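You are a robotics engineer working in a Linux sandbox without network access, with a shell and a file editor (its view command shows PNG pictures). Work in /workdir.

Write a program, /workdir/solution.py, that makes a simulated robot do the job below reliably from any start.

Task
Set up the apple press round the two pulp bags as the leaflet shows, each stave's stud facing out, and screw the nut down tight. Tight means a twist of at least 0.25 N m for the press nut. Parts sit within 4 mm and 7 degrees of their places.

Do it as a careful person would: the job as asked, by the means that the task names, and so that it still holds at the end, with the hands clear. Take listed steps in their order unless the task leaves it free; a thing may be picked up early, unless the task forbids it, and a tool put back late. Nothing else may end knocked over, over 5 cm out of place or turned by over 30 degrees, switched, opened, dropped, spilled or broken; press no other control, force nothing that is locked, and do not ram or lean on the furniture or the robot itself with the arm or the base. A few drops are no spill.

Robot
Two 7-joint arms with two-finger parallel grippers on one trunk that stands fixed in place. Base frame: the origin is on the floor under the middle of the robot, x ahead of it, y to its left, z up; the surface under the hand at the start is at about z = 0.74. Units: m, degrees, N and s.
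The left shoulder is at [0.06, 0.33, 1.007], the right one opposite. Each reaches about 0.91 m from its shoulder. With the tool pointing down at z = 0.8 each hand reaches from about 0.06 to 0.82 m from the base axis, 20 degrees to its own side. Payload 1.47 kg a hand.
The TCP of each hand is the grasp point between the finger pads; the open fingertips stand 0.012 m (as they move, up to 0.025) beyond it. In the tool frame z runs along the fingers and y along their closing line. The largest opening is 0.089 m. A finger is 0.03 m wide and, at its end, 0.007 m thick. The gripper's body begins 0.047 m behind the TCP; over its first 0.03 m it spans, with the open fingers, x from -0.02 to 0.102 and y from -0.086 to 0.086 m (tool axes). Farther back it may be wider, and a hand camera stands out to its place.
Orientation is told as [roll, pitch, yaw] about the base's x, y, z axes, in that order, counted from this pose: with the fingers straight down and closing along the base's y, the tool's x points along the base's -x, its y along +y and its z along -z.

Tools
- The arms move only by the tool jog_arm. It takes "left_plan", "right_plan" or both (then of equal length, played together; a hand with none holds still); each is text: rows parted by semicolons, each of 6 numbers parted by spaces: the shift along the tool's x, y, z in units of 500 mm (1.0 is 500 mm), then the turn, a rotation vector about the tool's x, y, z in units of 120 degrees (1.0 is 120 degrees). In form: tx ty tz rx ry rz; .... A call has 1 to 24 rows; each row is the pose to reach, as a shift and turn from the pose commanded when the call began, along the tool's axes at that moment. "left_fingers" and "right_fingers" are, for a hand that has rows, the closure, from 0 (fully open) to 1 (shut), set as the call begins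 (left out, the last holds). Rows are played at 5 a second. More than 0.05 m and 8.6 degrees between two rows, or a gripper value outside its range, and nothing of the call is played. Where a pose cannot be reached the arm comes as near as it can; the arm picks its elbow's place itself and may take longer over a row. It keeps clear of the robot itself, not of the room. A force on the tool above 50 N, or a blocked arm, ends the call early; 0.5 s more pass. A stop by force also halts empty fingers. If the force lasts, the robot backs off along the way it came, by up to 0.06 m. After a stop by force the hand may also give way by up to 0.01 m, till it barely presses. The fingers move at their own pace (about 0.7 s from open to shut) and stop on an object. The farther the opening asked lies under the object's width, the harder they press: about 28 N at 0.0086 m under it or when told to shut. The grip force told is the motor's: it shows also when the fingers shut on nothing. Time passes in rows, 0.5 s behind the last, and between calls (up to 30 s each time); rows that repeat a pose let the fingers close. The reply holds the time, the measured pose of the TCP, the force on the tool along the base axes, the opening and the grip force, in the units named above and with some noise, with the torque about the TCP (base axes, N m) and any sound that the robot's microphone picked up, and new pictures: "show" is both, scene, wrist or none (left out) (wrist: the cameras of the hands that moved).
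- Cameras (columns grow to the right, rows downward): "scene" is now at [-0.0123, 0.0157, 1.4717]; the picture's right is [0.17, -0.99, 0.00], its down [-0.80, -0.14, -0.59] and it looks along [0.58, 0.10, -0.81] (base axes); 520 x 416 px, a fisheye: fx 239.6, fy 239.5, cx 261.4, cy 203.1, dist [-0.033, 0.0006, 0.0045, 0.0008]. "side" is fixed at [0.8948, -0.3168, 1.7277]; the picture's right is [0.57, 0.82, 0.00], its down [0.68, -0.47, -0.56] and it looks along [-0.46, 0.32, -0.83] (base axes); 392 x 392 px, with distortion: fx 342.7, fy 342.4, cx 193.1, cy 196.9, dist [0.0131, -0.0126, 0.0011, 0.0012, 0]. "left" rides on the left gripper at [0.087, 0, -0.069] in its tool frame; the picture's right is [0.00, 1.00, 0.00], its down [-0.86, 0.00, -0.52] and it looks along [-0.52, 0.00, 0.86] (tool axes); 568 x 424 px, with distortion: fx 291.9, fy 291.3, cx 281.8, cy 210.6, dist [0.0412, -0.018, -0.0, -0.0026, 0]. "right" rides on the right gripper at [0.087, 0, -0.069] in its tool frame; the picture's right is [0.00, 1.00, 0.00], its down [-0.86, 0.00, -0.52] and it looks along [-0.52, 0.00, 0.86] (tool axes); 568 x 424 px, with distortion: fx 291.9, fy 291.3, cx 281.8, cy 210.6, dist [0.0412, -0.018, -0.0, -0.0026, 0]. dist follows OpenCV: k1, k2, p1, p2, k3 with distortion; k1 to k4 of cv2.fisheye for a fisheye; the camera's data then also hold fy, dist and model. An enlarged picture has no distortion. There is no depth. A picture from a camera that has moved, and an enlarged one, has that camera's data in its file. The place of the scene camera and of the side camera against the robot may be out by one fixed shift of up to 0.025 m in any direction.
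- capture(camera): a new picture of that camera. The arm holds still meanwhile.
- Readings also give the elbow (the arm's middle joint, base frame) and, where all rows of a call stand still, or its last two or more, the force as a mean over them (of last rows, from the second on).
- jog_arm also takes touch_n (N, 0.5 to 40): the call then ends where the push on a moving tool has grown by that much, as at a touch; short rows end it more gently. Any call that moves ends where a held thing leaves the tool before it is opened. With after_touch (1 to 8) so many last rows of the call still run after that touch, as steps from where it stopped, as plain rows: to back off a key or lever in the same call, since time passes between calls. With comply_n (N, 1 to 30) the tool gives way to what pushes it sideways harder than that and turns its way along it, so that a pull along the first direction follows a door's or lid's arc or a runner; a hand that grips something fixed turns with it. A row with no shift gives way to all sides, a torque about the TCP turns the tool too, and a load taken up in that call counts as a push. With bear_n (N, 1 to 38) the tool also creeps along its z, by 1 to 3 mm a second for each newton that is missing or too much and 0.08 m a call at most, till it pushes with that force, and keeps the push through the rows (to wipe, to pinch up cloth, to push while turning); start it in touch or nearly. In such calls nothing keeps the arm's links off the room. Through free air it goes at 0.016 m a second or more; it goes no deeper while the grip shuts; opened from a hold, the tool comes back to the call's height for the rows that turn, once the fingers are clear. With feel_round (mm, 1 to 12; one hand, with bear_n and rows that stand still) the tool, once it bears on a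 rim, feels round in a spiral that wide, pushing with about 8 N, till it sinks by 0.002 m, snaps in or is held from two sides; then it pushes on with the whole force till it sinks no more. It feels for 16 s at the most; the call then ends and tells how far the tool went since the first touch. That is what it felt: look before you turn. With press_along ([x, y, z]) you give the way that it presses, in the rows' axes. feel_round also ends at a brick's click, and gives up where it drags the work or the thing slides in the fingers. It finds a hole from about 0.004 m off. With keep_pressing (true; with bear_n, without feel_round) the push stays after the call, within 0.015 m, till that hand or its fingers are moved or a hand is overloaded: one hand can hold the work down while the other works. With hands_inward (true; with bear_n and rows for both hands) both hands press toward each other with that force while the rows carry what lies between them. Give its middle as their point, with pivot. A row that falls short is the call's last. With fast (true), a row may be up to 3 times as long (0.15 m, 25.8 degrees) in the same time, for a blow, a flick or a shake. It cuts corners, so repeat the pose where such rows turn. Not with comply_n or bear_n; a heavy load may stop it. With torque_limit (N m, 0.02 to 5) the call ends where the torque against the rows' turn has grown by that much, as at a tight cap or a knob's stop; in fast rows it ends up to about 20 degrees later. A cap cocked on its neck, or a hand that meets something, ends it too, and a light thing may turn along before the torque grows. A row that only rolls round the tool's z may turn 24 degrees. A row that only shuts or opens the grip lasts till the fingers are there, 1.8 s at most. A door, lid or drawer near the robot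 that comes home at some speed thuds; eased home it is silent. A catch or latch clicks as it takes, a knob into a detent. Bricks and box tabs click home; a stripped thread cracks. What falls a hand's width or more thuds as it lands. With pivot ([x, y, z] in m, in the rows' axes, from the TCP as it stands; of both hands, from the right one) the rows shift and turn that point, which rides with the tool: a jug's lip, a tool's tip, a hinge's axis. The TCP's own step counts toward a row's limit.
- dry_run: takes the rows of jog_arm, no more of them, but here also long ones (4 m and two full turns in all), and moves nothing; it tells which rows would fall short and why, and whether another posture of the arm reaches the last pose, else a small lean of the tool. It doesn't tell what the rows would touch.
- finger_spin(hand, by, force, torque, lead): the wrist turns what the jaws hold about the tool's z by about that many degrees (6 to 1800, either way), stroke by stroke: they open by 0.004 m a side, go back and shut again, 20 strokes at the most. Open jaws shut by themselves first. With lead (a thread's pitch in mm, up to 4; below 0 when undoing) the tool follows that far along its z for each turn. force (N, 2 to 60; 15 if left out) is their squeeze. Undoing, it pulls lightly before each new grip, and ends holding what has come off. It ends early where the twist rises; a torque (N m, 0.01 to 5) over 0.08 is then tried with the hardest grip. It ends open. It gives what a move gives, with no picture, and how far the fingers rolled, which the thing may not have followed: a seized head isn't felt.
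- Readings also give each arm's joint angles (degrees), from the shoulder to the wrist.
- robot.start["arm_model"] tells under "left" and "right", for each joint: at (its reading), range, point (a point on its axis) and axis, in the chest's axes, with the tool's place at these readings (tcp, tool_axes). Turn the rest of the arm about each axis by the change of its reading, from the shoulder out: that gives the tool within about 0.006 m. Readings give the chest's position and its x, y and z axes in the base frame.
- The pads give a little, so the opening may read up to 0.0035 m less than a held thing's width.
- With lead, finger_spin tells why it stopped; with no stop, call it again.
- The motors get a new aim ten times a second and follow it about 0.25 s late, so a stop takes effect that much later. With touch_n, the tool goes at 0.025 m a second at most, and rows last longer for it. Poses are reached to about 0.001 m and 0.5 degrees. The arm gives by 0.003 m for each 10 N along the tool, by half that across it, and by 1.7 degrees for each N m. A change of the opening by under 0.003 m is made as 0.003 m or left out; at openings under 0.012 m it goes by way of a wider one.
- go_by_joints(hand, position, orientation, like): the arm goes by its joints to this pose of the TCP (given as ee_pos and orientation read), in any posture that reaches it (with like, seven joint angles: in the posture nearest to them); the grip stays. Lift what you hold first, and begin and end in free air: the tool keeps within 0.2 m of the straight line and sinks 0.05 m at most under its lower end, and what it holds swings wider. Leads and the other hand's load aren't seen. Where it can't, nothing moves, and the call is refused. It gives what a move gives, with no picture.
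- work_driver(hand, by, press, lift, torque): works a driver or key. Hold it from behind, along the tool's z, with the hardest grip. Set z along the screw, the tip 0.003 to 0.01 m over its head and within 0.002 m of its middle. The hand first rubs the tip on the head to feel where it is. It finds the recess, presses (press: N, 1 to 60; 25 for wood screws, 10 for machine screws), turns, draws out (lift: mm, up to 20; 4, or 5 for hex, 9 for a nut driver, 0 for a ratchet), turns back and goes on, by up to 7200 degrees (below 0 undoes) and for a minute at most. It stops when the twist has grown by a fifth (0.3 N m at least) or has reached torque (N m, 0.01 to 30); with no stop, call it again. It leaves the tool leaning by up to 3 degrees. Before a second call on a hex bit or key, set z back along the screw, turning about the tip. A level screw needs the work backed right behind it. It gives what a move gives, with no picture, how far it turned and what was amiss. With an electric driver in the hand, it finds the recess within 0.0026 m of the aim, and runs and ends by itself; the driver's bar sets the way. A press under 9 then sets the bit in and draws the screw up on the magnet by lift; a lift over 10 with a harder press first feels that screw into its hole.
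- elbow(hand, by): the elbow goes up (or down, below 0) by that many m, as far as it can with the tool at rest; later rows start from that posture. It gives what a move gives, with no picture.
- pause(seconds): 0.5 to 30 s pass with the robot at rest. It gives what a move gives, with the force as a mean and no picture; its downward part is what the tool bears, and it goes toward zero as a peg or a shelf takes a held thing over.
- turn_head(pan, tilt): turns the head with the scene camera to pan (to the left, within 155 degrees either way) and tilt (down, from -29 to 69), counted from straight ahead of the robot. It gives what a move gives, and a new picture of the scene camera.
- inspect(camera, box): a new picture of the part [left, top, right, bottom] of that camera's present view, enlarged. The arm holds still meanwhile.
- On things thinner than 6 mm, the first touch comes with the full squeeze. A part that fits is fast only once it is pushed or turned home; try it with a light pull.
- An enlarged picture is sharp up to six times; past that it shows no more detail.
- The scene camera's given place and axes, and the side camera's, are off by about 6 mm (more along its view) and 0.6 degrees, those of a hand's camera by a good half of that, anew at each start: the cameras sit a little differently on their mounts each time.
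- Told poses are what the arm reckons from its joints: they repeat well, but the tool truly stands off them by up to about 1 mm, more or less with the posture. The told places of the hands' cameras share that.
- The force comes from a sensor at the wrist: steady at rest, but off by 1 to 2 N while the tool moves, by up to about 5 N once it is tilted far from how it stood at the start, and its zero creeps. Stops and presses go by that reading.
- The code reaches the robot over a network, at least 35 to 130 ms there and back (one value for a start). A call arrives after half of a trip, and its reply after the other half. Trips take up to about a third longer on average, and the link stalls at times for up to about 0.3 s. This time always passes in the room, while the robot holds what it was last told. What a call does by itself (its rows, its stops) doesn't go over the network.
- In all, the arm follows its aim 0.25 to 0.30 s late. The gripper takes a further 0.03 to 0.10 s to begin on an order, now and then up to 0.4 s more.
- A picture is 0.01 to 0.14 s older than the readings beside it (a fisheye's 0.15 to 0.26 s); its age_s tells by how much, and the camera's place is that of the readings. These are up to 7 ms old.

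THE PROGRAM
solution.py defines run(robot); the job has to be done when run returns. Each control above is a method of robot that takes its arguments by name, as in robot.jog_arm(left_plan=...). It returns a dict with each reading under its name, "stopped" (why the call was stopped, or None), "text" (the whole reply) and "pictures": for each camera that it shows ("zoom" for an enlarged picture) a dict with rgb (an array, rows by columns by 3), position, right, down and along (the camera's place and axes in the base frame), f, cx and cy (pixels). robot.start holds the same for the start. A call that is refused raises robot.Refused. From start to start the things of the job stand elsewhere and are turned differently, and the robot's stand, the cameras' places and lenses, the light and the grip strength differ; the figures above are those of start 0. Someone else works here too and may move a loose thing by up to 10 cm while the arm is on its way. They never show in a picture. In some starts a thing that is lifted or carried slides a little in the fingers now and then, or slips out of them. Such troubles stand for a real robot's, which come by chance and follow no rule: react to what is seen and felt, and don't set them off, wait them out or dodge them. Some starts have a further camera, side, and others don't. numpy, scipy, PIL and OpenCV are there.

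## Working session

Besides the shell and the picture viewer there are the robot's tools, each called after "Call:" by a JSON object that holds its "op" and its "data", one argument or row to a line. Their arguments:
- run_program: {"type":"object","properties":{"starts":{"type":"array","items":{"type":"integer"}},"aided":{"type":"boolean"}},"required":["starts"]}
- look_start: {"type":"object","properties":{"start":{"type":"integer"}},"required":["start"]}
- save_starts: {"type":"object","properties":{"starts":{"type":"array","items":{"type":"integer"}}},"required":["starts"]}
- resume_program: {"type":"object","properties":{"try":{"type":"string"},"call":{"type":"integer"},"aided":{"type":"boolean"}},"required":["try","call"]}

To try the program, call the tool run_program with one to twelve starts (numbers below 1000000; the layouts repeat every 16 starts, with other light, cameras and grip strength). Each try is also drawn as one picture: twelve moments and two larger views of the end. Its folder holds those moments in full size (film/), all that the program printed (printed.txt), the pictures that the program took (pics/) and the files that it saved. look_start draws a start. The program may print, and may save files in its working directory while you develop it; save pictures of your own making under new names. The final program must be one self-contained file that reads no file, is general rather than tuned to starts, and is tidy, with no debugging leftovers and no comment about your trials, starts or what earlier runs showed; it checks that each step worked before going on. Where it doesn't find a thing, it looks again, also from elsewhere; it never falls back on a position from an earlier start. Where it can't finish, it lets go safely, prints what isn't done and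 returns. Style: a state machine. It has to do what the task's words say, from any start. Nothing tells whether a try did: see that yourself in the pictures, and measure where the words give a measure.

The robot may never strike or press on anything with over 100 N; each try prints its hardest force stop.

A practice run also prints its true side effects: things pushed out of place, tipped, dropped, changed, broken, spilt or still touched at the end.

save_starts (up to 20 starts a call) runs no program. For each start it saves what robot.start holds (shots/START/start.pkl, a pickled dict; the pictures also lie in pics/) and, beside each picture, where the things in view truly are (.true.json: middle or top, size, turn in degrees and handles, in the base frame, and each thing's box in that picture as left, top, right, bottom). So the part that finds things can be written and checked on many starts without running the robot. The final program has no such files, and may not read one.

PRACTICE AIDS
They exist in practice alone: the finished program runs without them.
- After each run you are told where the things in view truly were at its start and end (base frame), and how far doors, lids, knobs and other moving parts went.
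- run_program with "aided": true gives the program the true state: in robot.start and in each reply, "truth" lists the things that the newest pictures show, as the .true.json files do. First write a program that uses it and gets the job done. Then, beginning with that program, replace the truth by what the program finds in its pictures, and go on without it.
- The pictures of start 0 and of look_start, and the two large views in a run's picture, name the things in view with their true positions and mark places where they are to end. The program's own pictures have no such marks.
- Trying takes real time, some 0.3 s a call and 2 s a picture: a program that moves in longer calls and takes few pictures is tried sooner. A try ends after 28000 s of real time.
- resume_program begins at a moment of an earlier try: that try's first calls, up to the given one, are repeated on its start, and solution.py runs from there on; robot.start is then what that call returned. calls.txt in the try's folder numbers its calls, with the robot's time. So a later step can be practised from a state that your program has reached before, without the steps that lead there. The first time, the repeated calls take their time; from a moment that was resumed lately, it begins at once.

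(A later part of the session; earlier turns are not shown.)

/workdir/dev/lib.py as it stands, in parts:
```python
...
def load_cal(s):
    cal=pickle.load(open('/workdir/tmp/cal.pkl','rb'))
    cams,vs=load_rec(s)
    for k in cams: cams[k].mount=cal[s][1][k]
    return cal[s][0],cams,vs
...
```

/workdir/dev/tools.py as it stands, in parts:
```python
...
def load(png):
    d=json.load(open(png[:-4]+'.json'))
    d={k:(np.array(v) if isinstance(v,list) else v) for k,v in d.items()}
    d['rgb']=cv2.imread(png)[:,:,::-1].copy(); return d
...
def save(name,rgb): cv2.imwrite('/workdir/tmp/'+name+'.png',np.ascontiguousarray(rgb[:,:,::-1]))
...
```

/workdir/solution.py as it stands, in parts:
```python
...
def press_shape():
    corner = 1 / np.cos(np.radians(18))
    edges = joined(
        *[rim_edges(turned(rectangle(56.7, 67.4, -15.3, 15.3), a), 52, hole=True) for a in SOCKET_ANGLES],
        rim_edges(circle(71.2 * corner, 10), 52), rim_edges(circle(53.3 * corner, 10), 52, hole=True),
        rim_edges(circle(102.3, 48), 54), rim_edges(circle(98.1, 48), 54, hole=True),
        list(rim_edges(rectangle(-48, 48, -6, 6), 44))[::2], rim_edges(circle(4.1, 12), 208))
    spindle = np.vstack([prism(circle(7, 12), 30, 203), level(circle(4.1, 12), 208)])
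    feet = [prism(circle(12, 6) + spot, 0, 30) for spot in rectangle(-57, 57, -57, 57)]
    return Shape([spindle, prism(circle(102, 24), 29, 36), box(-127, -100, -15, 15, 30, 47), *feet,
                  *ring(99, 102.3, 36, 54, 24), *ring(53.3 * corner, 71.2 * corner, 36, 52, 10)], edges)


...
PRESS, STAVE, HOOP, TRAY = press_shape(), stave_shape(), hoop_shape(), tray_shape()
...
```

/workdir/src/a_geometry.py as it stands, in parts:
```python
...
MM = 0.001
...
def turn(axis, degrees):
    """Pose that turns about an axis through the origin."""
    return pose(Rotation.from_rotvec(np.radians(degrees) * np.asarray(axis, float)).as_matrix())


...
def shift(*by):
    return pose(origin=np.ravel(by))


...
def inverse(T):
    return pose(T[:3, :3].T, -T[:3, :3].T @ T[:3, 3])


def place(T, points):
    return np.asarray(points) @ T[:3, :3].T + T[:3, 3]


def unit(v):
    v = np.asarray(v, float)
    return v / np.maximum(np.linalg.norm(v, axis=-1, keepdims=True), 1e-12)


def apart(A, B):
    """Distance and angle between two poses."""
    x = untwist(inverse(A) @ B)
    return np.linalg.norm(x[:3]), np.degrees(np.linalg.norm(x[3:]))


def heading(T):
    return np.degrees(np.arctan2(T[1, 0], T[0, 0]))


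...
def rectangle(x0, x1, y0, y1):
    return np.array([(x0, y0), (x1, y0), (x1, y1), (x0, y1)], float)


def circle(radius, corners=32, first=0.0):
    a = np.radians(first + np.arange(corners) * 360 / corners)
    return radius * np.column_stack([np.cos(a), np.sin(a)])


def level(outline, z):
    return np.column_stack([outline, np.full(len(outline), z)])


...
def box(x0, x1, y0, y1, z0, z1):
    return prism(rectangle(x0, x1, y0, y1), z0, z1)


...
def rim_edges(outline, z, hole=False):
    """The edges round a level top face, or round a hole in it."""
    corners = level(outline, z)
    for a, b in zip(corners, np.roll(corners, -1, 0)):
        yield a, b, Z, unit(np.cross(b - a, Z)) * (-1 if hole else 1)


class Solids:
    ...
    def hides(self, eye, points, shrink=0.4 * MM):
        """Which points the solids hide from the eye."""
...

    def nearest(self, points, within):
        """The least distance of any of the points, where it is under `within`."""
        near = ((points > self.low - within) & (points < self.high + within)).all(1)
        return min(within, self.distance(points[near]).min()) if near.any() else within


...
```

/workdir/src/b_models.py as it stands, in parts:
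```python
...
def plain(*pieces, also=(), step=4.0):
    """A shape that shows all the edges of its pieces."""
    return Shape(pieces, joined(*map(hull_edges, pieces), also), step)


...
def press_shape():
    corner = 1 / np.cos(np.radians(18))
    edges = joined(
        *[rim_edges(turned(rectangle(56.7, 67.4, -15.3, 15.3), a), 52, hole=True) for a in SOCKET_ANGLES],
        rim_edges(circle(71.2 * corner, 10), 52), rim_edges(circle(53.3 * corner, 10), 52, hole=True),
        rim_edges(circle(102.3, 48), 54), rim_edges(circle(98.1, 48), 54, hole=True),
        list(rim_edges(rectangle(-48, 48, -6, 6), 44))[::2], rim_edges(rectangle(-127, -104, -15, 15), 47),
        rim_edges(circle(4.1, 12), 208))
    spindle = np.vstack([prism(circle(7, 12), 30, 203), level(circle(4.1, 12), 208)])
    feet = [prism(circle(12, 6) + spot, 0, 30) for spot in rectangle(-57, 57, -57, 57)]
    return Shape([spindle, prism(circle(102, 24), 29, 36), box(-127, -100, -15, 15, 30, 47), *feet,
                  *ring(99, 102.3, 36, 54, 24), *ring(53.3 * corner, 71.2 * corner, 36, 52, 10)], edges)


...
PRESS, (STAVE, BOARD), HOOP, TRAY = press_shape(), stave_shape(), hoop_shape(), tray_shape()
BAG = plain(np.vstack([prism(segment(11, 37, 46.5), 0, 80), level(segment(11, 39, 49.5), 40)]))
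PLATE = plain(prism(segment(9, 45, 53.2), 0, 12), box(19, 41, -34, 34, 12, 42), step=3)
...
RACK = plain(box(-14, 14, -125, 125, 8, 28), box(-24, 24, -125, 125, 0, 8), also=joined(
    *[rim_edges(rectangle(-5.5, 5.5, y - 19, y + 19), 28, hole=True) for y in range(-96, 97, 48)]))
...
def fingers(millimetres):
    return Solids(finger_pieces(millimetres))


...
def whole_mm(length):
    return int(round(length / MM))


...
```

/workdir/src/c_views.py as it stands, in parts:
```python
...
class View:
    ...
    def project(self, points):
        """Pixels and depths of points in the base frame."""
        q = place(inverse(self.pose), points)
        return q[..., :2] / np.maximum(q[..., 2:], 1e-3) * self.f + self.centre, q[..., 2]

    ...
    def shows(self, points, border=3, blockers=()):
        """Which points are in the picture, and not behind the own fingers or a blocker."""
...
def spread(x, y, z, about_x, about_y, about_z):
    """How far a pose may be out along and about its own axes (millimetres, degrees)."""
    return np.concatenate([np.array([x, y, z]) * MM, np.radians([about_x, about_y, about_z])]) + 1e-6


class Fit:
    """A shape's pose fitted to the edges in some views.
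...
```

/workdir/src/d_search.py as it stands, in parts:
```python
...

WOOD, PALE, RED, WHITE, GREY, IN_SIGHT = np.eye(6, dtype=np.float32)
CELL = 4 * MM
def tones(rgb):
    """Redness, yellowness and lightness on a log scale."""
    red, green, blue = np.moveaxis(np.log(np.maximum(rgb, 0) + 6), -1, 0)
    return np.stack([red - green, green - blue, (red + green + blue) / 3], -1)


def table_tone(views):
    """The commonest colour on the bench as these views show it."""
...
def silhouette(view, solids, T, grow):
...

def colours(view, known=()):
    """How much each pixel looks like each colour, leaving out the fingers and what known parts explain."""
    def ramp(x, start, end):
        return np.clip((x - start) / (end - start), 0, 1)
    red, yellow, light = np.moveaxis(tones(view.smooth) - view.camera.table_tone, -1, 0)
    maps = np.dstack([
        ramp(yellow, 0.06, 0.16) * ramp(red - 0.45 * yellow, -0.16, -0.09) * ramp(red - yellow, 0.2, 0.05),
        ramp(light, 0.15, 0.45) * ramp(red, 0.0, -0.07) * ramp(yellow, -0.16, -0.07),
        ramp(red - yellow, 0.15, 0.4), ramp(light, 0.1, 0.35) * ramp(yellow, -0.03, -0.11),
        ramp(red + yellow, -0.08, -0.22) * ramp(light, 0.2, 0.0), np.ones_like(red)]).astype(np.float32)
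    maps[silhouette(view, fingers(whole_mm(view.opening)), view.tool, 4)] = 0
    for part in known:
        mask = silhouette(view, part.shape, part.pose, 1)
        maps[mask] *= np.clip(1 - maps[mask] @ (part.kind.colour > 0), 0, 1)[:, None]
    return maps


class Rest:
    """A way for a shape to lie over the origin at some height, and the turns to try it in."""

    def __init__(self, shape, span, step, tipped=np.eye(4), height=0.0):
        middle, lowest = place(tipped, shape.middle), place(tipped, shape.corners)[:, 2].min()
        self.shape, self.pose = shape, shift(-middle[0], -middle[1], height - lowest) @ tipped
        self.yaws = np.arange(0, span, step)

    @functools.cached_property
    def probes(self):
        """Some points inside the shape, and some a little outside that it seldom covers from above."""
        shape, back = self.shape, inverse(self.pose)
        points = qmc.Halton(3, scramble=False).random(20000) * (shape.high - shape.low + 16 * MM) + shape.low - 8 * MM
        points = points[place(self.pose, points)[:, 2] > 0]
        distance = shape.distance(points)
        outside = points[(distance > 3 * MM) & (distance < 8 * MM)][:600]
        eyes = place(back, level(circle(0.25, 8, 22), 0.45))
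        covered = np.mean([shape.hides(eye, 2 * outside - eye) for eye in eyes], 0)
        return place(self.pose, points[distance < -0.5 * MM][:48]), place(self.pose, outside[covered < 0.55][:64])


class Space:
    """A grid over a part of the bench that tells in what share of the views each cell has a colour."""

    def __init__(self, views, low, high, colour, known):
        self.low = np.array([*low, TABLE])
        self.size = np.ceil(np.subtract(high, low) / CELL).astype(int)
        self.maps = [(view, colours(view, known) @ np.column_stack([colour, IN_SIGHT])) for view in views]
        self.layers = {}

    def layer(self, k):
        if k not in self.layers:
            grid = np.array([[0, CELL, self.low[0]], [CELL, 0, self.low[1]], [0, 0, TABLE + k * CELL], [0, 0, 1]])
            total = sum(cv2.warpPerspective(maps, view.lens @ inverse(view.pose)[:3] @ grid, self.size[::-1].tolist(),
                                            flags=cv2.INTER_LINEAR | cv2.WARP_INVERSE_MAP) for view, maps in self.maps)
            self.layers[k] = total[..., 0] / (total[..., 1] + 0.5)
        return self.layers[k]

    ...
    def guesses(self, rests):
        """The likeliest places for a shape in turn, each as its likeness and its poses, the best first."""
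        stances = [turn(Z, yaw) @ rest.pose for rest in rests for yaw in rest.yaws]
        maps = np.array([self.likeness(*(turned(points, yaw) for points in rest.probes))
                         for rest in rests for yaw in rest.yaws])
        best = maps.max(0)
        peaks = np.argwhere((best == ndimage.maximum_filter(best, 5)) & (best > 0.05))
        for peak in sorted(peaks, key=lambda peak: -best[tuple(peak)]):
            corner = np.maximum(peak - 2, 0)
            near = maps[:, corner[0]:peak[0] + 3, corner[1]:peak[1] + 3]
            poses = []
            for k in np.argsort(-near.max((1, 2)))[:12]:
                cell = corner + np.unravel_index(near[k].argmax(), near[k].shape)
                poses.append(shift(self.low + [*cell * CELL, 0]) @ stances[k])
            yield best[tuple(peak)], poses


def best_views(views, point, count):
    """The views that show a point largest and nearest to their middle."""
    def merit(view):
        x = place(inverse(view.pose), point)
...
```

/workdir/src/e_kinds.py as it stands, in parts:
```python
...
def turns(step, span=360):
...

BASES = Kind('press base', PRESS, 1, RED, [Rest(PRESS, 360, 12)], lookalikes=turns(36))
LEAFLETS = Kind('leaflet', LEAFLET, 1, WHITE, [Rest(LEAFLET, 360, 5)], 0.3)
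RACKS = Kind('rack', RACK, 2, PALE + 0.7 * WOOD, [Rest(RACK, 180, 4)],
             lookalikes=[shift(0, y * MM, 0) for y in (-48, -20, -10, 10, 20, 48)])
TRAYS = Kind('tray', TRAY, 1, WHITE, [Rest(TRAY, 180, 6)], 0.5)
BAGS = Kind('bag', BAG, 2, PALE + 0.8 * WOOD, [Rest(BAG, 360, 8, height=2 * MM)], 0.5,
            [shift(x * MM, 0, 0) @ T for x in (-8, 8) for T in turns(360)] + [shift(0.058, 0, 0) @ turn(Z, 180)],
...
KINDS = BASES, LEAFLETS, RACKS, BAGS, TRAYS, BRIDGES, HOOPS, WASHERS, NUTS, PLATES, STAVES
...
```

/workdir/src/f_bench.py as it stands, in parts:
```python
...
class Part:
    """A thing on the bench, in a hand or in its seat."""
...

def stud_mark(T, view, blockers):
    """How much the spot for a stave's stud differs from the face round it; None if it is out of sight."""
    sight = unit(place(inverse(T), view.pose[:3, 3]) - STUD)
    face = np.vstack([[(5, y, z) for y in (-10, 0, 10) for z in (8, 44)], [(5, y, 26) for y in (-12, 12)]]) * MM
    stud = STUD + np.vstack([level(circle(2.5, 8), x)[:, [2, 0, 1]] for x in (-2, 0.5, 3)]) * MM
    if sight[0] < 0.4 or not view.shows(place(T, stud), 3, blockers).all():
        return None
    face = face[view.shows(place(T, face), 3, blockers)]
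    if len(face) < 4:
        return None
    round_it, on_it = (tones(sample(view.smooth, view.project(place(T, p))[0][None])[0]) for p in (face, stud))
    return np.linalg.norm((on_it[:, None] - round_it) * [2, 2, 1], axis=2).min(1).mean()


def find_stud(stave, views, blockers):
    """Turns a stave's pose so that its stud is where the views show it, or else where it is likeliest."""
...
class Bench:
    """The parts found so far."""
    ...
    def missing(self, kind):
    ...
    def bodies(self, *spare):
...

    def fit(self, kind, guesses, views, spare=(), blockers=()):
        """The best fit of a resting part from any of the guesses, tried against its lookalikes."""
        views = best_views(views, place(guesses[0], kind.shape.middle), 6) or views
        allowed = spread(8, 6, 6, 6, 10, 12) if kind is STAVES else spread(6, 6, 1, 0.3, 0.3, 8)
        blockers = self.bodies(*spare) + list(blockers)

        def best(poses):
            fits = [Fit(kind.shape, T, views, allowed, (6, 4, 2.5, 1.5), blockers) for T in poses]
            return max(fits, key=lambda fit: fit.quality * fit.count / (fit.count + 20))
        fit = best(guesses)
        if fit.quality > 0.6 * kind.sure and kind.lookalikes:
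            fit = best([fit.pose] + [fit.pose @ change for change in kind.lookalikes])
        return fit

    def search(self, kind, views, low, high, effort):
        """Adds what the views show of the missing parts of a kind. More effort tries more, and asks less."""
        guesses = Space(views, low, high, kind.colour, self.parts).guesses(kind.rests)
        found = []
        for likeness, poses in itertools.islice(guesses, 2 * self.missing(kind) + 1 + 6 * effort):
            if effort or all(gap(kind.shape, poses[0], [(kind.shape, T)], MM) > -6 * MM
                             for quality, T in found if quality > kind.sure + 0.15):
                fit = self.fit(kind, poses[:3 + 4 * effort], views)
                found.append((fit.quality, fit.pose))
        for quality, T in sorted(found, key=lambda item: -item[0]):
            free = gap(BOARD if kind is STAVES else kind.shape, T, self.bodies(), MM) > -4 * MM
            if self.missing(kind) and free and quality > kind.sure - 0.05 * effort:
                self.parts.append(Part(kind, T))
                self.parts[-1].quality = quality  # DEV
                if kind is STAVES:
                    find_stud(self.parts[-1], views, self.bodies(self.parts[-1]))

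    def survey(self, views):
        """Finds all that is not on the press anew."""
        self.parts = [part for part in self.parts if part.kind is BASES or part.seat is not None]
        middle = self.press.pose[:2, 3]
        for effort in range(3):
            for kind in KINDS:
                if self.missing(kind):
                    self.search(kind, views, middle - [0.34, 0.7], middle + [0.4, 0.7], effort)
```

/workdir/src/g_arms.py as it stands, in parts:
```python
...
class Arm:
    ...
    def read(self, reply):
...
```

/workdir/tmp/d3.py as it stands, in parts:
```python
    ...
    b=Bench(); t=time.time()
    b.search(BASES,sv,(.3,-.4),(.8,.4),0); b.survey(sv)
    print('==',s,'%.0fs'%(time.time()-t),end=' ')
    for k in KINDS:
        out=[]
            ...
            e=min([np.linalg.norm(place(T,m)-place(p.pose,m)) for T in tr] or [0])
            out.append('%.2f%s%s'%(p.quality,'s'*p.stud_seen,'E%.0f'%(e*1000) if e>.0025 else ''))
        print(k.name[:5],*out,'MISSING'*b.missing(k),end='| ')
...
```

View /workdir/tmp/a.png

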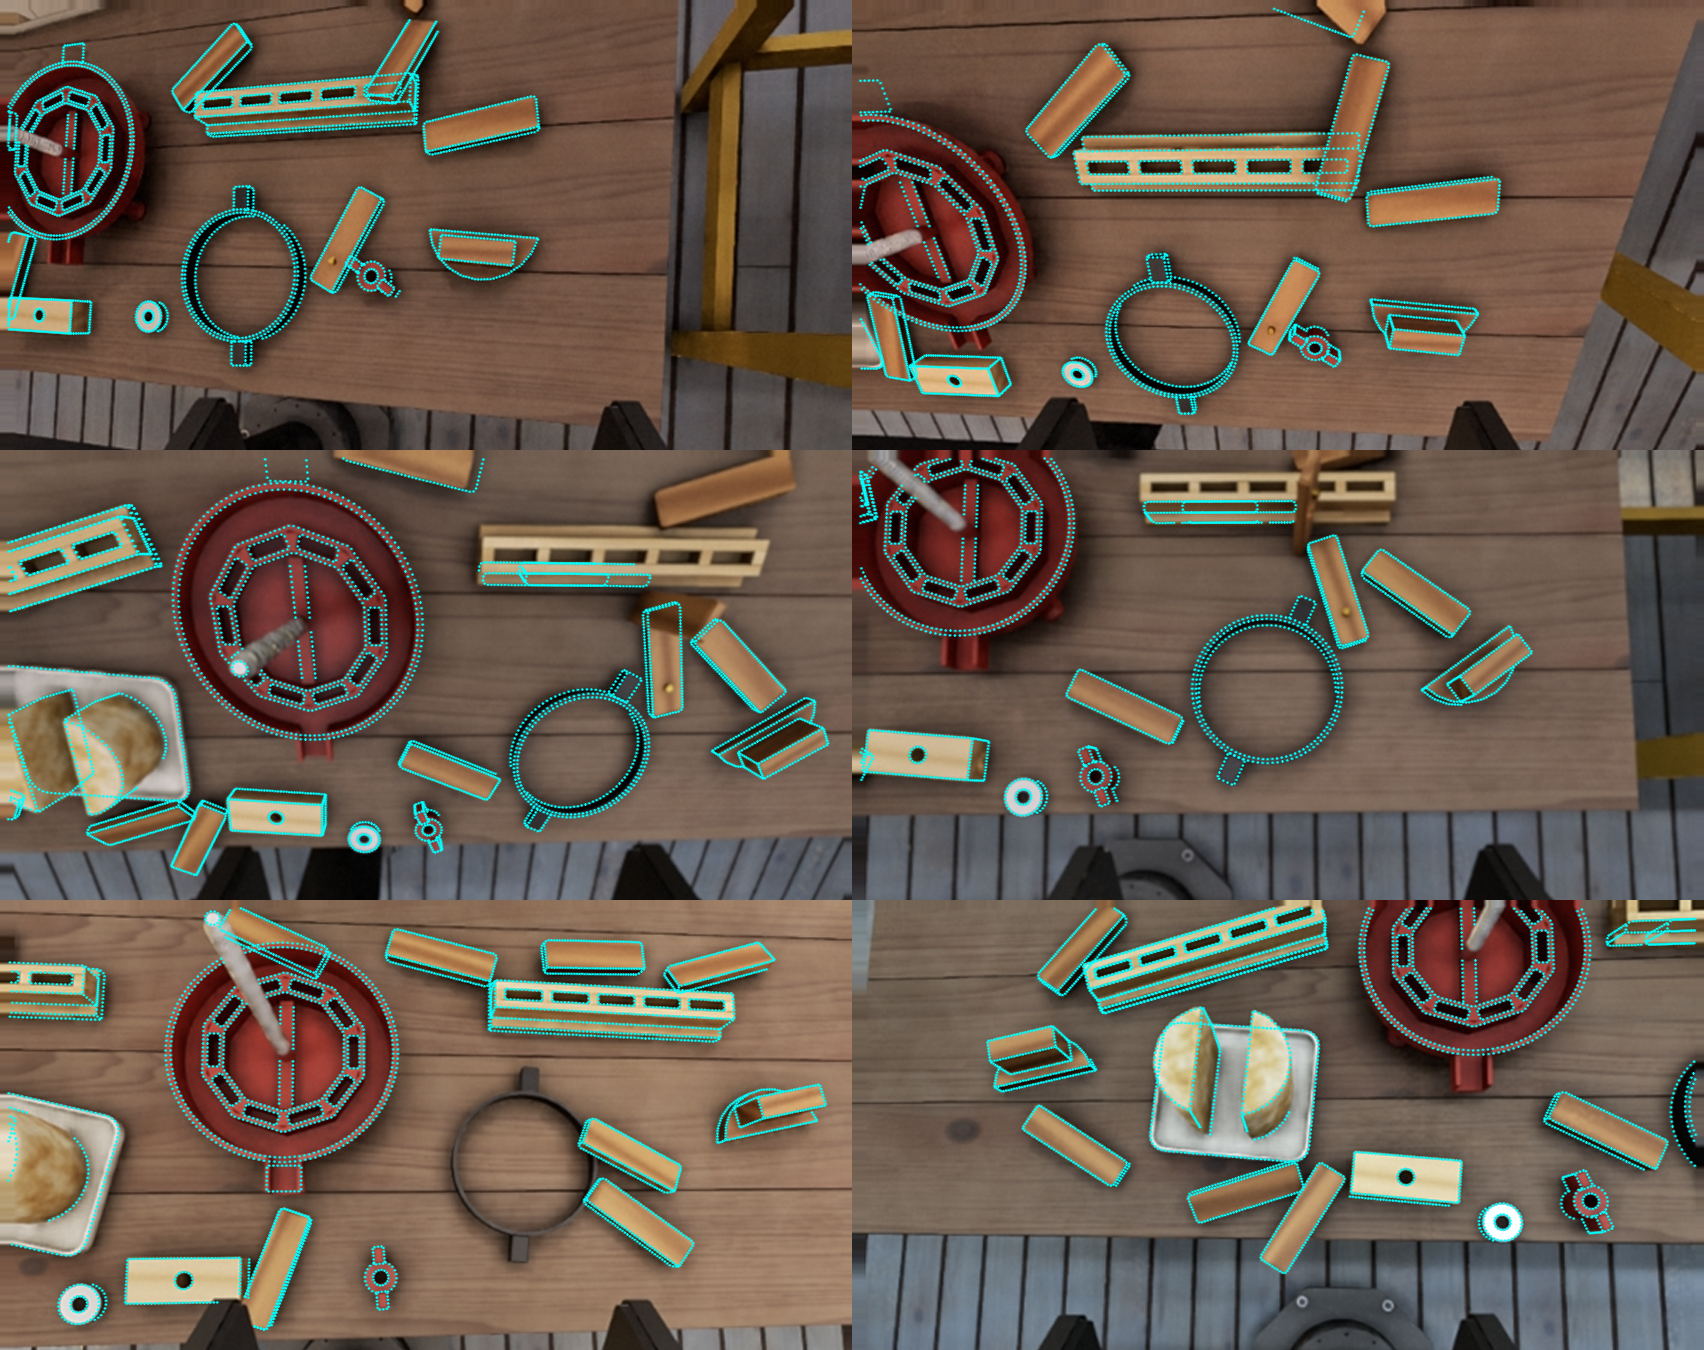

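```bash
cd /workdir && python3 - <<'EOF'
s=open('src/a_geometry.py').read()
s=s.replace('''    def nearest(self, points, within):''','''    def scatter(self, count, beyond=0.0):
        """Points spread evenly through the solids' bounding box."""
        return qmc.Halton(3, scramble=False).random(count) * (self.high - self.low + 2 * beyond) + self.low - beyond

    @functools.cached_property
    def core(self):
        """Some points inside the solids."""
        points = self.scatter(5000)
        return points[self.distance(points) < -0.5 * MM][:48]

    def nearest(self, points, within):''')
open('src/a_geometry.py','w').write(s)

s=open('src/d_search.py').read()
i=s.index("def colours(view"); j=s.index("class Rest:")
s=s[:i]+'''@functools.lru_cache(20)
def colours(view):
    """How much each pixel looks like each colour; grey counts in thin lines only."""
    def ramp(x, start, end):
        return np.clip((x - start) / (end - start), 0, 1)
    red, yellow, light = np.moveaxis(tones(view.smooth) - view.camera.table_tone, -1, 0)
    wood = ramp(yellow, 0.06, 0.16) * ramp(red - 0.45 * yellow, -0.16, -0.09) * ramp(red - yellow, 0.2, 0.05)
    pale = ramp(light, 0.15, 0.45) * ramp(red, 0.0, -0.07) * ramp(yellow, -0.16, -0.07)
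    white = ramp(light, 0.1, 0.35) * ramp(yellow, -0.03, -0.11)
    grey = ramp(red + yellow, -0.08, -0.22) * ramp(light, 0.2, 0.0)
    grey = cv2.morphologyEx(grey, cv2.MORPH_TOPHAT, np.ones((int(view.f / 12),) * 2))
    return np.dstack([wood, pale, ramp(red - yellow, 0.15, 0.4), white, grey])


def unexplained(view, colour, known):
    """A colour's share in each pixel and that pixel's weight, leaving out the fingers and known parts."""
    maps, weight = colours(view), 1 - silhouette(view, fingers(whole_mm(view.opening)), view.tool, 4).astype(np.float32)
    for part in known:
        mask = silhouette(view, *part.body, 1)
        weight[mask] *= np.clip(1 - maps[mask] @ (part.kind.colour > 0), 0, 1)
    return np.dstack([maps @ colour * weight, weight])


def coverage(shape, T, colour, views, blockers):
    """The share of a shape that has its colour, just inside its edges."""
    points = place(T, shape.points - 2 * MM * unit(shape.normals + shape.others))
    pixels = [view.project(points[view.shows(points, 3, blockers)])[0].round().astype(int) for view in views]
    found = np.concatenate([colours(view)[at[:, 1], at[:, 0]] @ colour for view, at in zip(views, pixels)])
    return found.sum() / (len(found) + 1)


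'''+s[j:]
s=s.replace("WOOD, PALE, RED, WHITE, GREY, IN_SIGHT = np.eye(6, dtype=np.float32)","WOOD, PALE, RED, WHITE, GREY = np.eye(5, dtype=np.float32)")
s=s.replace("(view, colours(view, known) @ np.column_stack([colour, IN_SIGHT]))","(view, unexplained(view, colour, known))")
i=s.index("        points = qmc.Halton"); j=s.index("class Space:")
s=s[:i]+'''        points = shape.scatter(20000, 8 * MM)
        distance = shape.distance(points)
        points = points[(distance > 3 * MM) & (distance < 8 * MM) & (place(self.pose, points)[:, 2] > 0)][:600]
        eyes = place(back, level(circle(0.25, 8, 22), 0.45))
        covered = np.mean([shape.hides(eye, 2 * points - eye) for eye in eyes], 0)
        return place(self.pose, shape.core), place(self.pose, points[covered < 0.55][:64])


'''+s[j:]
open('src/d_search.py','w').write(s)

s=open('src/f_bench.py').read()
i=s.index("    def fit(self"); j=s.index("    def survey(self")
s=s[:i]+'''    def fit(self, kind, guesses, views, spare=(), blockers=()):
        """The best fit of a resting part from any of the guesses, tried against its lookalikes."""
        views = best_views(views, place(guesses[0], kind.shape.middle), 6) or views
        allowed = spread(8, 6, 6, 6, 10, 12) if kind is STAVES else spread(6, 6, 1, 0.3, 0.3, 8)
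        blockers = self.bodies(*spare) + list(blockers)

        def best(poses):
            fits = [Fit(kind.shape, T, views, allowed, (6, 4, 2.5, 1.5), blockers) for T in poses]
            for fit in fits:
                fit.quality *= fit.count / (fit.count + 8)
                fit.merit = fit.quality + coverage(kind.shape, fit.pose, kind.colour, views, blockers)
            return max(fits, key=lambda fit: fit.merit)
        fit = best(guesses)
        if fit.quality > 0.6 * kind.sure and kind.lookalikes:
            fit = best([fit.pose] + [fit.pose @ change for change in kind.lookalikes])
        return fit

    def search(self, kind, views, low, high, effort):
        """Adds what the views show of the missing parts of a kind. More effort tries more, and asks less."""
        guesses = Space(views, low, high, kind.colour, self.parts).guesses(kind.rests)
        fits = []
        for poses in itertools.islice(guesses, 2 * self.missing(kind) + 1 + 6 * effort):
            taken = [(kind.shape, fit.pose) for fit in fits if fit.quality > kind.sure + 0.1]
            if not overlaps(kind.shape, poses[0], taken):
                fits.append(self.fit(kind, poses[:3 + 4 * effort], views))
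        for fit in sorted(fits, key=lambda fit: -fit.merit):
            good = fit.quality > kind.sure - 0.04 * effort and fit.merit - fit.quality > 0.4
            if good and self.missing(kind) and not overlaps(kind.shape, fit.pose, self.bodies()):
                self.parts.append(Part(kind, fit.pose))
                self.parts[-1].fit = fit  # DEV
                if kind is STAVES:
                    find_stud(self.parts[-1], views, self.bodies(self.parts[-1]))

'''+s[j:]
s=s.replace('''def stud_mark(''','''def overlaps(shape, T, others):
    """Whether a good bit of the shape would lie inside other things."""
    core = place(T, shape.core)
    return sum((other.distance(place(inverse(U), core)) < 0).sum() for other, U in others) > 0.1 * len(core)


def stud_mark(''',1)
open('src/f_bench.py','w').write(s)
s=open('src/d_search.py').read()
s=s.replace("            yield best[tuple(peak)], poses","            yield poses").replace("each as its likeness and its poses, the best first","each as a list of poses with the best first")
open('src/d_search.py','w').write(s)
s=open('tmp/d3.py').read()
s=s.replace("out.append('%.2f%s%s'%(p.quality,","out.append('%.0f/%.0f%s%s'%(100*p.fit.quality,100*(p.fit.merit-p.fit.quality),")
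open('tmp/d3.py','w').write(s)
EOF
export OMP_NUM_THREADS=1; (python3 tmp/d3.py 16 17 18 19 20 21 22 23 > tmp/o1 2>&1 & python3 tmp/d3.py 24 25 26 27 28 29 30 31 > tmp/o2 2>&1; wait); cat tmp/o1 tmp/o2
```

```text
== 16 27s press 93/95 | leafl MISSING| rack 82/80 79/73 | bag 79/86 83/81 | tray 85/74 | bridg 87/80 | hoop 72/61 | washe 85/83 | nut 72/96 | half  85/89 84/89 | stave 89/98 92/93s 92/89 82/97s 88/90 82/93 83/92 81/94 87/87 77/92 | 
== 17 20s press 91/95 | leafl MISSING| rack 84/80 84/78 | bag 74/79 77/74 | tray 74/85 | bridg 81/85 | hoop 71/58 | washe 86/83 | nut 75/98 | half  86/91 83/82 | stave 86/98 83/99 87/92 81/95 85/88 74/96s 77/93 76/91 79/87 82/82 | 
== 18 31s press 85/94 | leafl MISSING| rack 78/88 72/83 | bag 77/80 MISSING| tray 50/42 | bridg 85/82 | hoop 65/56 | washe 77/86 | nut 70/95 | half  86/94 76/84 | stave 87/98 86/96 83/96s 75/99 75/96 70/97 73/94 69/98 74/93 76/86 | 
== 19 30s press 75/87 | leafl MISSING| rack 75/91 76/84 | bag 61/84 MISSING| tray 71/83 | bridg 66/89 | hoop 69/61 | washe 72/89 | nut 68/98 | half  73/95 78/86 | stave 79/99E6 77/99 76/96s 78/93 72/98 74/95 71/98 74/94 76/90 76/80 | 
== 20 30s press 67/93 | leafl MISSING| rack 78/88 81/80 | bag 73/87 MISSING| tray 67/58 | bridg 84/86 | hoop 69/60 | washe 77/84 | nut 65/96 | half  80/95 70/80 | stave 87/97 83/100E4 86/96E5 82/98s 81/98 70/100 72/95 79/78 73/84 71/83 | 
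== 21 31s press 92/94 | leafl MISSING| rack 79/83 84/74 | bag 72/89 MISSING| tray 83/76 | bridg 86/81 | hoop 76/67 | washe 75/71 | nut 72/97 | half  85/92 84/80 | stave 85/99 84/98 83/95 79/98 82/92 79/95 79/93 75/94 80/89 80/87 | 
== 22 21s press 84/94 | leafl MISSING| rack 81/82 84/74 | bag 70/85 70/85 | tray 72/83 | bridg 81/83 | hoop 65/55 | washe 79/83 | nut 70/98 | half  80/91 84/77 | stave 86/97 88/91 84/96 84/94 77/97 74/99 77/91 83/84 72/94 78/88 | 
== 23 20s press 92/95 | leafl MISSING| rack 82/86 83/85 | bag 72/77 75/76 | tray 68/59 | bridg 88/81 | hoop 80/66 | washe 85/84 | nut 77/98 | half  83/90 89/75 | stave 90/98 91/97 85/99 85/97 87/94 83/95 78/99s 79/99 73/97 72/82E5 | 
== 24 38s press 86/95 | leafl MISSING| rack 77/83 72/83 | bag 61/79 74/81E3 | tray 58/43 | bridg 79/84E3 | hoop 72/58 | washe 78/83 | nut 70/99 | half  82/88 69/91 | stave 91/93s 88/95 81/95 78/97 69/93E3 66/91E4 63/91E3 66/80E3 68/77E5 68/89E28 | 
== 25 23s press 92/94 | leafl MISSING| rack 85/81 84/81 | bag 82/79 76/80 | tray 59/63 | bridg 89/82 | hoop 77/60 | washe MISSING| nut 75/96 | half  89/80 80/87 | stave 90/96 89/95 85/91 77/96 86/87 84/89 85/85 80/90 82/85 78/88 | 
== 26 26s press 91/94 | leafl MISSING| rack 77/85 79/77 | bag 74/79 75/77 | tray 91/94 | bridg 85/80 | hoop 73/54 | washe 77/77 | nut 75/98 | half  82/91 83/79 | stave 90/92 84/94 83/94 83/93 81/89 76/92 78/89 85/80 76/80 74/79 | 
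== 27 16s press 90/95 | leafl MISSING| rack 84/84 83/76 | bag 77/82 72/85 | tray 83/74 | bridg 91/81 | hoop 69/59 | washe 83/85 | nut 74/98 | half  83/97 85/77 | stave 88/99 92/92 85/94 82/97 80/94 83/92 84/88 78/94 81/84 80/76 | 
== 28 34s press 86/94 | leafl MISSING| rack 76/81 69/75 | bag 76/76 72/76 | tray 86/84 | bridg 81/78 | hoop 70/60 | washe 80/86 | nut 70/97 | half  77/88 80/74 | stave 86/98s 81/99 78/99E6 80/95 76/98s 81/88 77/90 75/90 67/92E3 63/87sE16 | 
== 29 19s press 90/94 | leafl MISSING| rack 80/82 80/81 | bag 77/81 74/78 | tray 82/96 | bridg 83/83 | hoop 71/55 | washe 80/85 | nut 76/96 | half  82/89 87/84 | stave 88/99E4 82/96 82/95 83/94 86/89 81/94 75/95 75/94 77/87 79/84 | 
== 30 30s press 92/94 | leafl MISSING| rack 81/76 81/67 | bag 71/79 76/79 | tray 92/85 | bridg 80/74 | hoop 73/58 | washe 81/76 | nut 76/95 | half  85/86 81/77 | stave 85/93s 85/90 81/89 81/87 79/88 81/86 78/89 78/88 81/83 83/80 | 
== 31 22s press 84/95E25 | leafl MISSING| rack 80/82 77/82 | bag 75/86 MISSING| tray 74/70 | bridg 80/83 | hoop 65/66 | washe 82/87 | nut 67/98 | half  81/96 79/86 | stave 82/98E6 79/98 77/98 75/99 75/98s 79/93 71/100E4 77/93 70/97s 78/87 | 
```

```bash
cd /workdir && cat > tmp/d4.py <<'EOF'
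import sys; sys.path.insert(0,'/workdir/dev')
from lib import *
lab=pickle.load(open('tmp/lab.pkl','rb'))
for s in (18,20,31):
    P,cams,vs=load_cal(s); sv=[v for v in vs if v.tag=='survey']
    for c in cams.values(): c.table_tone=table_tone([v for v in sv if v.camera is c])
    b=Bench(); b.parts.append(Part(BASES,P))
    if s==31:
        for a in range(0,360,36):
            ws=best_views(sv,P[:3,3],6); f=Fit(PRESS,P@turn(Z,a),ws,spread(6,6,1,.3,.3,8),(6,4,2.5,1.5)); print(a,'%.3f %.3f'%(f.quality,coverage(PRESS,f.pose,RED,ws,())),f.count)
    tr=[T for n,T in lab[s] if n=='pulp bag']
    print(s,[(place(T,BAG.middle)[:2].round(3),round(heading(T))) for T in tr])
    m=place(tr[0],BAG.middle)[:2]
    sp=Space(sv,m-.15,m+.15,BAGS.colour,b.parts)
    for poses in itertools.islice(sp.guesses(BAGS.rests),4):
        print([(place(T,BAG.middle)[:2].round(3).tolist(),round(heading(T))) for T in poses[:5]]); f=b.fit(BAGS,poses[:3],sv); print('   ',place(f.pose,BAG.middle)[:2].round(3),round(heading(f.pose)),f.quality,f.merit)
    if s==18: save('a',cv2.resize(np.dstack([np.hstack([sp.layer(k)[::-1,::-1] for k in (1,5,10,15,20)])]*3)*255,None,fx=4,fy=4).clip(0,255).astype(np.uint8))
EOF
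python3 tmp/d4.py
```

```text
18 [(array([0.37 , 0.278]), 90), (array([0.37 , 0.194]), -90)]
[([0.356, 0.264], -80), ([0.356, 0.268], -72), ([0.352, 0.268], -64), ([0.356, 0.272], -56), ([0.352, 0.268], -88)]
    [0.354 0.27 ] -73 0.2317608034256673 0.93201244231498
[([0.372, 0.28], 88), ([0.364, 0.28], 104), ([0.376, 0.276], -136), ([0.372, 0.276], -128), ([0.368, 0.28], 96)]
    [0.37  0.278] 90 0.7686106187856077 1.5729691011464475
[([0.352, 0.192], 56), ([0.36, 0.196], 32), ([0.356, 0.196], 40), ([0.36, 0.196], 24), ([0.352, 0.196], 48)]
    [0.353 0.192] 58 0.21220167956382968 0.9052853234770988
[([0.352, 0.208], 48), ([0.352, 0.2], 40), ([0.36, 0.2], 32), ([0.352, 0.204], 64), ([0.348, 0.204], 56)]
    [0.352 0.204] 40 0.23104703900655824 0.9340515780194671
20 [(array([0.352, 0.298]), 85), (array([0.346, 0.215]), -94)]
[([0.334, 0.288], -80), ([0.334, 0.296], -56), ([0.334, 0.292], -64), ([0.338, 0.292], -72), ([0.338, 0.288], -88)]
    [0.337 0.292] -62 0.24415002499378322 0.9170764509276211
[([0.354, 0.3], 88), ([0.346, 0.296], -56), ([0.346, 0.296], -72), ([0.346, 0.296], -64), ([0.346, 0.3], 96)]
    [0.352 0.299] 85 0.7279074914217761 1.5936097032786183
[([0.326, 0.22], 32), ([0.322, 0.224], 56), ([0.326, 0.216], 48), ([0.33, 0.216], -88), ([0.326, 0.22], -80)]
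    [0.328 0.214] 48 0.2149574031114354 0.9069748391389623
[([0.362, 0.216], 128), ([0.37, 0.22], 88), ([0.362, 0.22], 120), ([0.358, 0.224], 104), ([0.362, 0.224], 96)]
    [0.357 0.219] 122 0.23212463218811216 0.9792598541462726
0 0.846 0.964 3796
36 0.795 0.933 3791
72 0.793 0.926 3764
108 0.797 0.934 3759
144 0.806 0.946 3711
180 0.859 0.957 3670
216 0.809 0.954 3687
252 0.805 0.942 3699
288 0.798 0.938 3737
324 0.797 0.933 3783
31 [(array([0.472, 0.215]), 85), (array([0.465, 0.132]), -95)]
[([0.598, 0.245], -176), ([0.598, 0.245], 176), ([0.602, 0.245], 8), ([0.598, 0.245], -168), ([0.602, 0.245], -8)]
    [0.603 0.245] 8 0.24320665225033186 0.9214681111240807
[([0.602, 0.201], 176), ([0.602, 0.209], -176), ([0.606, 0.209], 24), ([0.606, 0.209], 8), ([0.606, 0.209], 0)]
    [0.606 0.207] 24 0.21627712570040758 0.8492531212410265
[([0.602, 0.213], 176), ([0.598, 0.221], -176), ([0.606, 0.217], 24), ([0.606, 0.221], 8), ([0.602, 0.221], 16)]
    [0.606 0.217] 25 0.2103873848257897 0.8636854051886437
[([0.598, 0.281], 176), ([0.598, 0.273], -176), ([0.602, 0.273], 8), ([0.59, 0.281], -160), ([0.59, 0.289], 16)]
    [0.597 0.273] -177 0.22740492908747653 0.9337452420452402
```

View /workdir/tmp/a.png

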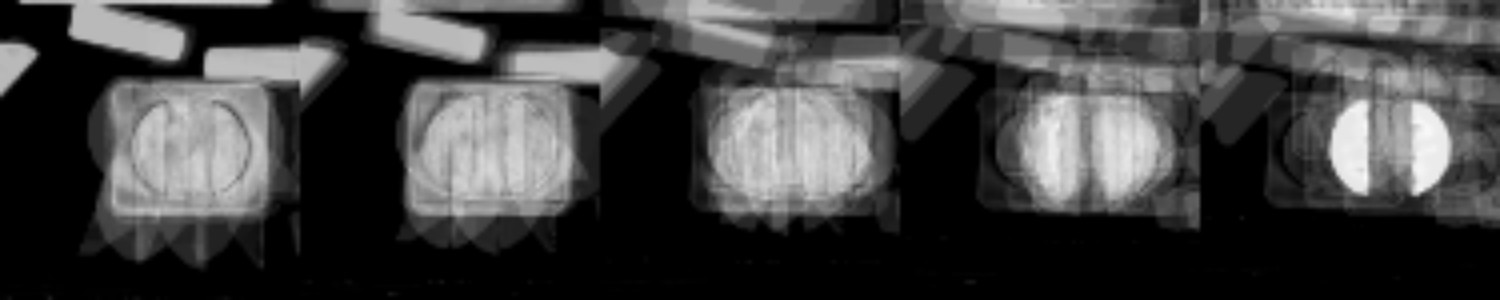

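```bash
cd /workdir && python3 - <<'EOF'
s=open('src/d_search.py').read()
s=s.replace("ramp(yellow, -0.16, -0.07)","ramp(yellow, -0.12, -0.04)").replace("ramp(yellow, -0.03, -0.11)","ramp(yellow, -0.02, -0.09)")
i=s.index("class Rest:"); j=s.index("class Space:")
s=s[:i]+'''class Rest:
    """A way for a shape to lie over the origin, the turns to try it in, and the heights that tell it best."""

    def __init__(self, shape, span, step, tipped=np.eye(4), height=0.0, above=0.0):
        middle, lowest = place(tipped, shape.middle), place(tipped, shape.corners)[:, 2].min()
        self.shape, self.pose = shape, shift(-middle[0], -middle[1], height - lowest) @ tipped
        self.yaws, self.above = np.arange(0, span, step), above

    @functools.cached_property
    def probes(self):
        """Some points inside the shape, and some a little outside that it seldom covers from above."""
        points = self.shape.scatter(20000, 8 * MM)
        points = points[place(self.pose, points)[:, 2] > self.above]
        distance = self.shape.distance(points)
        inside, outside = points[distance < -0.5 * MM], points[(distance > 3 * MM) & (distance < 8 * MM)][:600]
        eyes = place(inverse(self.pose), level(circle(0.25, 8, 22), 0.45))
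        covered = np.mean([self.shape.hides(eye, 2 * outside - eye) for eye in eyes], 0)
        return place(self.pose, inside[:48]), place(self.pose, outside[covered < 0.55][:64])


'''+s[j:]
open('src/d_search.py','w').write(s)
s=open('src/e_kinds.py').read()
s=s.replace("[Rest(BAG, 360, 8, height=2 * MM)]","[Rest(BAG, 360, 8, height=2 * MM, above=68 * MM)]")
s=s.replace("[Rest(PRESS, 360, 12)], lookalikes=turns(36))","[Rest(PRESS, 36, 9, above=30 * MM)])")
s=s.replace("[Rest(RACK, 180, 4)]","[Rest(RACK, 180, 4, above=20 * MM)]").replace("PALE + 0.7 * WOOD","PALE + 0.6 * WOOD")
s=s.replace("[Rest(TRAY, 180, 6)]","[Rest(TRAY, 180, 6, above=6 * MM)]")
open('src/e_kinds.py','w').write(s)
s=open('src/b_models.py').read()
s=s.replace('''        list(rim_edges(rectangle(-48, 48, -6, 6), 44))[::2], rim_edges(rectangle(-127, -104, -15, 15), 47),
        rim_edges(circle(4.1, 12), 208))''','''        list(rim_edges(rectangle(-48, 48, -6, 6), 44))[::2], rim_edges(circle(4.1, 12), 208))''')
s=s.replace("BAG = plain(","SPOUT = plain(box(-126, -112, -12, 12, 32, 44))\nBAG = plain(")
open('src/b_models.py','w').write(s)
s=open('src/f_bench.py').read()
s=s.replace('''    def survey(self''','''    def find_press(self, views):
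        """Looks for the press base anew; its sockets leave ten turns open, and its spout tells which."""
        guesses = Space(views, (0.25, -0.45), (0.85, 0.45), RED, ()).guesses(BASES.rests)
        fits = [self.fit(BASES, poses[:4], views, self.parts) for poses in itertools.islice(guesses, 3)]
        fit = max(fits, key=lambda fit: fit.merit, default=None)
        if fit and fit.quality > 0.3 and fit.merit > 1:
            return max((fit.pose @ T for T in turns(36)), key=lambda T: coverage(SPOUT, T, RED, views, ()))
        return None

    def survey(self''')
open('src/f_bench.py','w').write(s)
s=open('tmp/d3.py').read()
s=s.replace("b.search(BASES,sv,(.3,-.4),(.8,.4),0); b.survey(sv)","T=b.find_press(sv); b.parts.append(Part(BASES,T)); b.survey(sv)").replace("for k in KINDS:","print(np.round(apart(T,P),3),end=' ')\n    for k in KINDS[1:]:")
open('tmp/d3.py','w').write(s)
EOF
export OMP_NUM_THREADS=1; (python3 tmp/d3.py 16 17 18 19 20 21 22 23 > tmp/o1 2>&1 & python3 tmp/d3.py 24 25 26 27 28 29 30 31 > tmp/o2 2>&1; wait); cat tmp/o1 tmp/o2 | cut -c1-150
```

```text
== 16 20s [0.    0.043] leafl MISSING| rack 82/75 79/68 | bag 79/85 77/81 | tray 76/67 | bridg 87/80 | hoop 72/61 | washe 85/83 | nut 73/96 | half  85
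== 17 19s [0.    6.966] leafl MISSING| rack 84/76 84/73 | bag 77/72 73/74 | tray 74/88 | bridg 81/84 | hoop 71/58 | washe 86/83 | nut 75/98 | half  86
== 18 24s [0.005 0.295] leafl MISSING| rack 78/83 72/78 | bag 77/80 74/79 | tray 92/94 | bridg 83/82 | hoop 65/56 | washe 77/86 | nut 70/94 | half  86
== 19 22s [ 0.001 53.282] leafl MISSING| rack 75/88 76/79 | bag 61/83 66/73 | tray 78/95 | bridg 66/89 | hoop 69/61 | washe 70/87 | nut 68/98 | half  
== 20 18s [0.    0.088] leafl MISSING| rack 78/82 81/77 | bag 73/87 69/83 | tray 80/87 | bridg 84/86 | hoop 70/60 | washe 77/84 | nut 65/96 | half  80
== 21 24s [0.    0.038] leafl MISSING| rack 79/77 84/69 | bag 76/88 72/89 | tray 91/94 | bridg 85/81 | hoop 75/67 | washe 80/78 | nut 72/97 | half  85
== 22 23s [0.   0.08] leafl MISSING| rack 81/77 84/70 | bag 70/79 66/81 | tray 79/95 | bridg 80/83 | hoop 65/55 | washe 79/83 | nut 71/98 | half  79/9
== 23 21s [0.    0.099] leafl MISSING| rack 82/81 83/79 | bag 72/76 73/75 | tray 74/62 | bridg 88/81 | hoop 80/66 | washe 85/85 | nut 77/98 | half  83
== 24 32s [0.001 0.146] leafl MISSING| rack 77/78 72/77 | bag 73/81E3 64/79 | tray 62/55 | bridg 79/84E3 | hoop 72/58 | washe 77/83 | nut 69/99 | half
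== 25 23s [0.    0.045] leafl MISSING| rack 84/76 85/75 | bag 81/77 76/75 | tray 76/68 | bridg 89/81 | hoop 77/60 | washe MISSING| nut 75/96 | half  8
== 26 24s [0.   0.14] leafl MISSING| rack 77/81 79/73 | bag 74/76 75/72 | tray 91/96 | bridg 85/80 | hoop 73/54 | washe 77/77 | nut 75/98 | half  82/9
== 27 18s [0.    0.033] leafl MISSING| rack 84/78 83/72 | bag 77/82 72/84 | tray 83/88 | bridg 91/81 | hoop 69/59 | washe 83/85 | nut 73/98 | half  82
== 28 25s [0.001 0.034] leafl MISSING| rack 76/77 69/70 | bag 76/74 72/72 | tray 86/86 | bridg 81/78 | hoop 70/60 | washe 80/86 | nut 73/96 | half  77
== 29 19s [0.    0.057] leafl MISSING| rack 80/78 80/77 | bag 77/77 74/73 | tray 82/98 | bridg 83/83 | hoop 71/55 | washe 80/85 | nut 75/96 | half  82
== 30 32s [0.001 0.074] leafl MISSING| rack 80/70 81/63 | bag 71/78 72/77 | tray 46/65 | bridg 80/74 | hoop 73/58 | washe 82/77 | nut 76/95 | half  85
== 31 15s [0.    0.046] leafl MISSING| rack 80/74 77/75 | bag 75/86 72/84 | tray 81/93 | bridg 80/83 | hoop 65/66 | washe 82/87 | nut 68/98 | half  81
```

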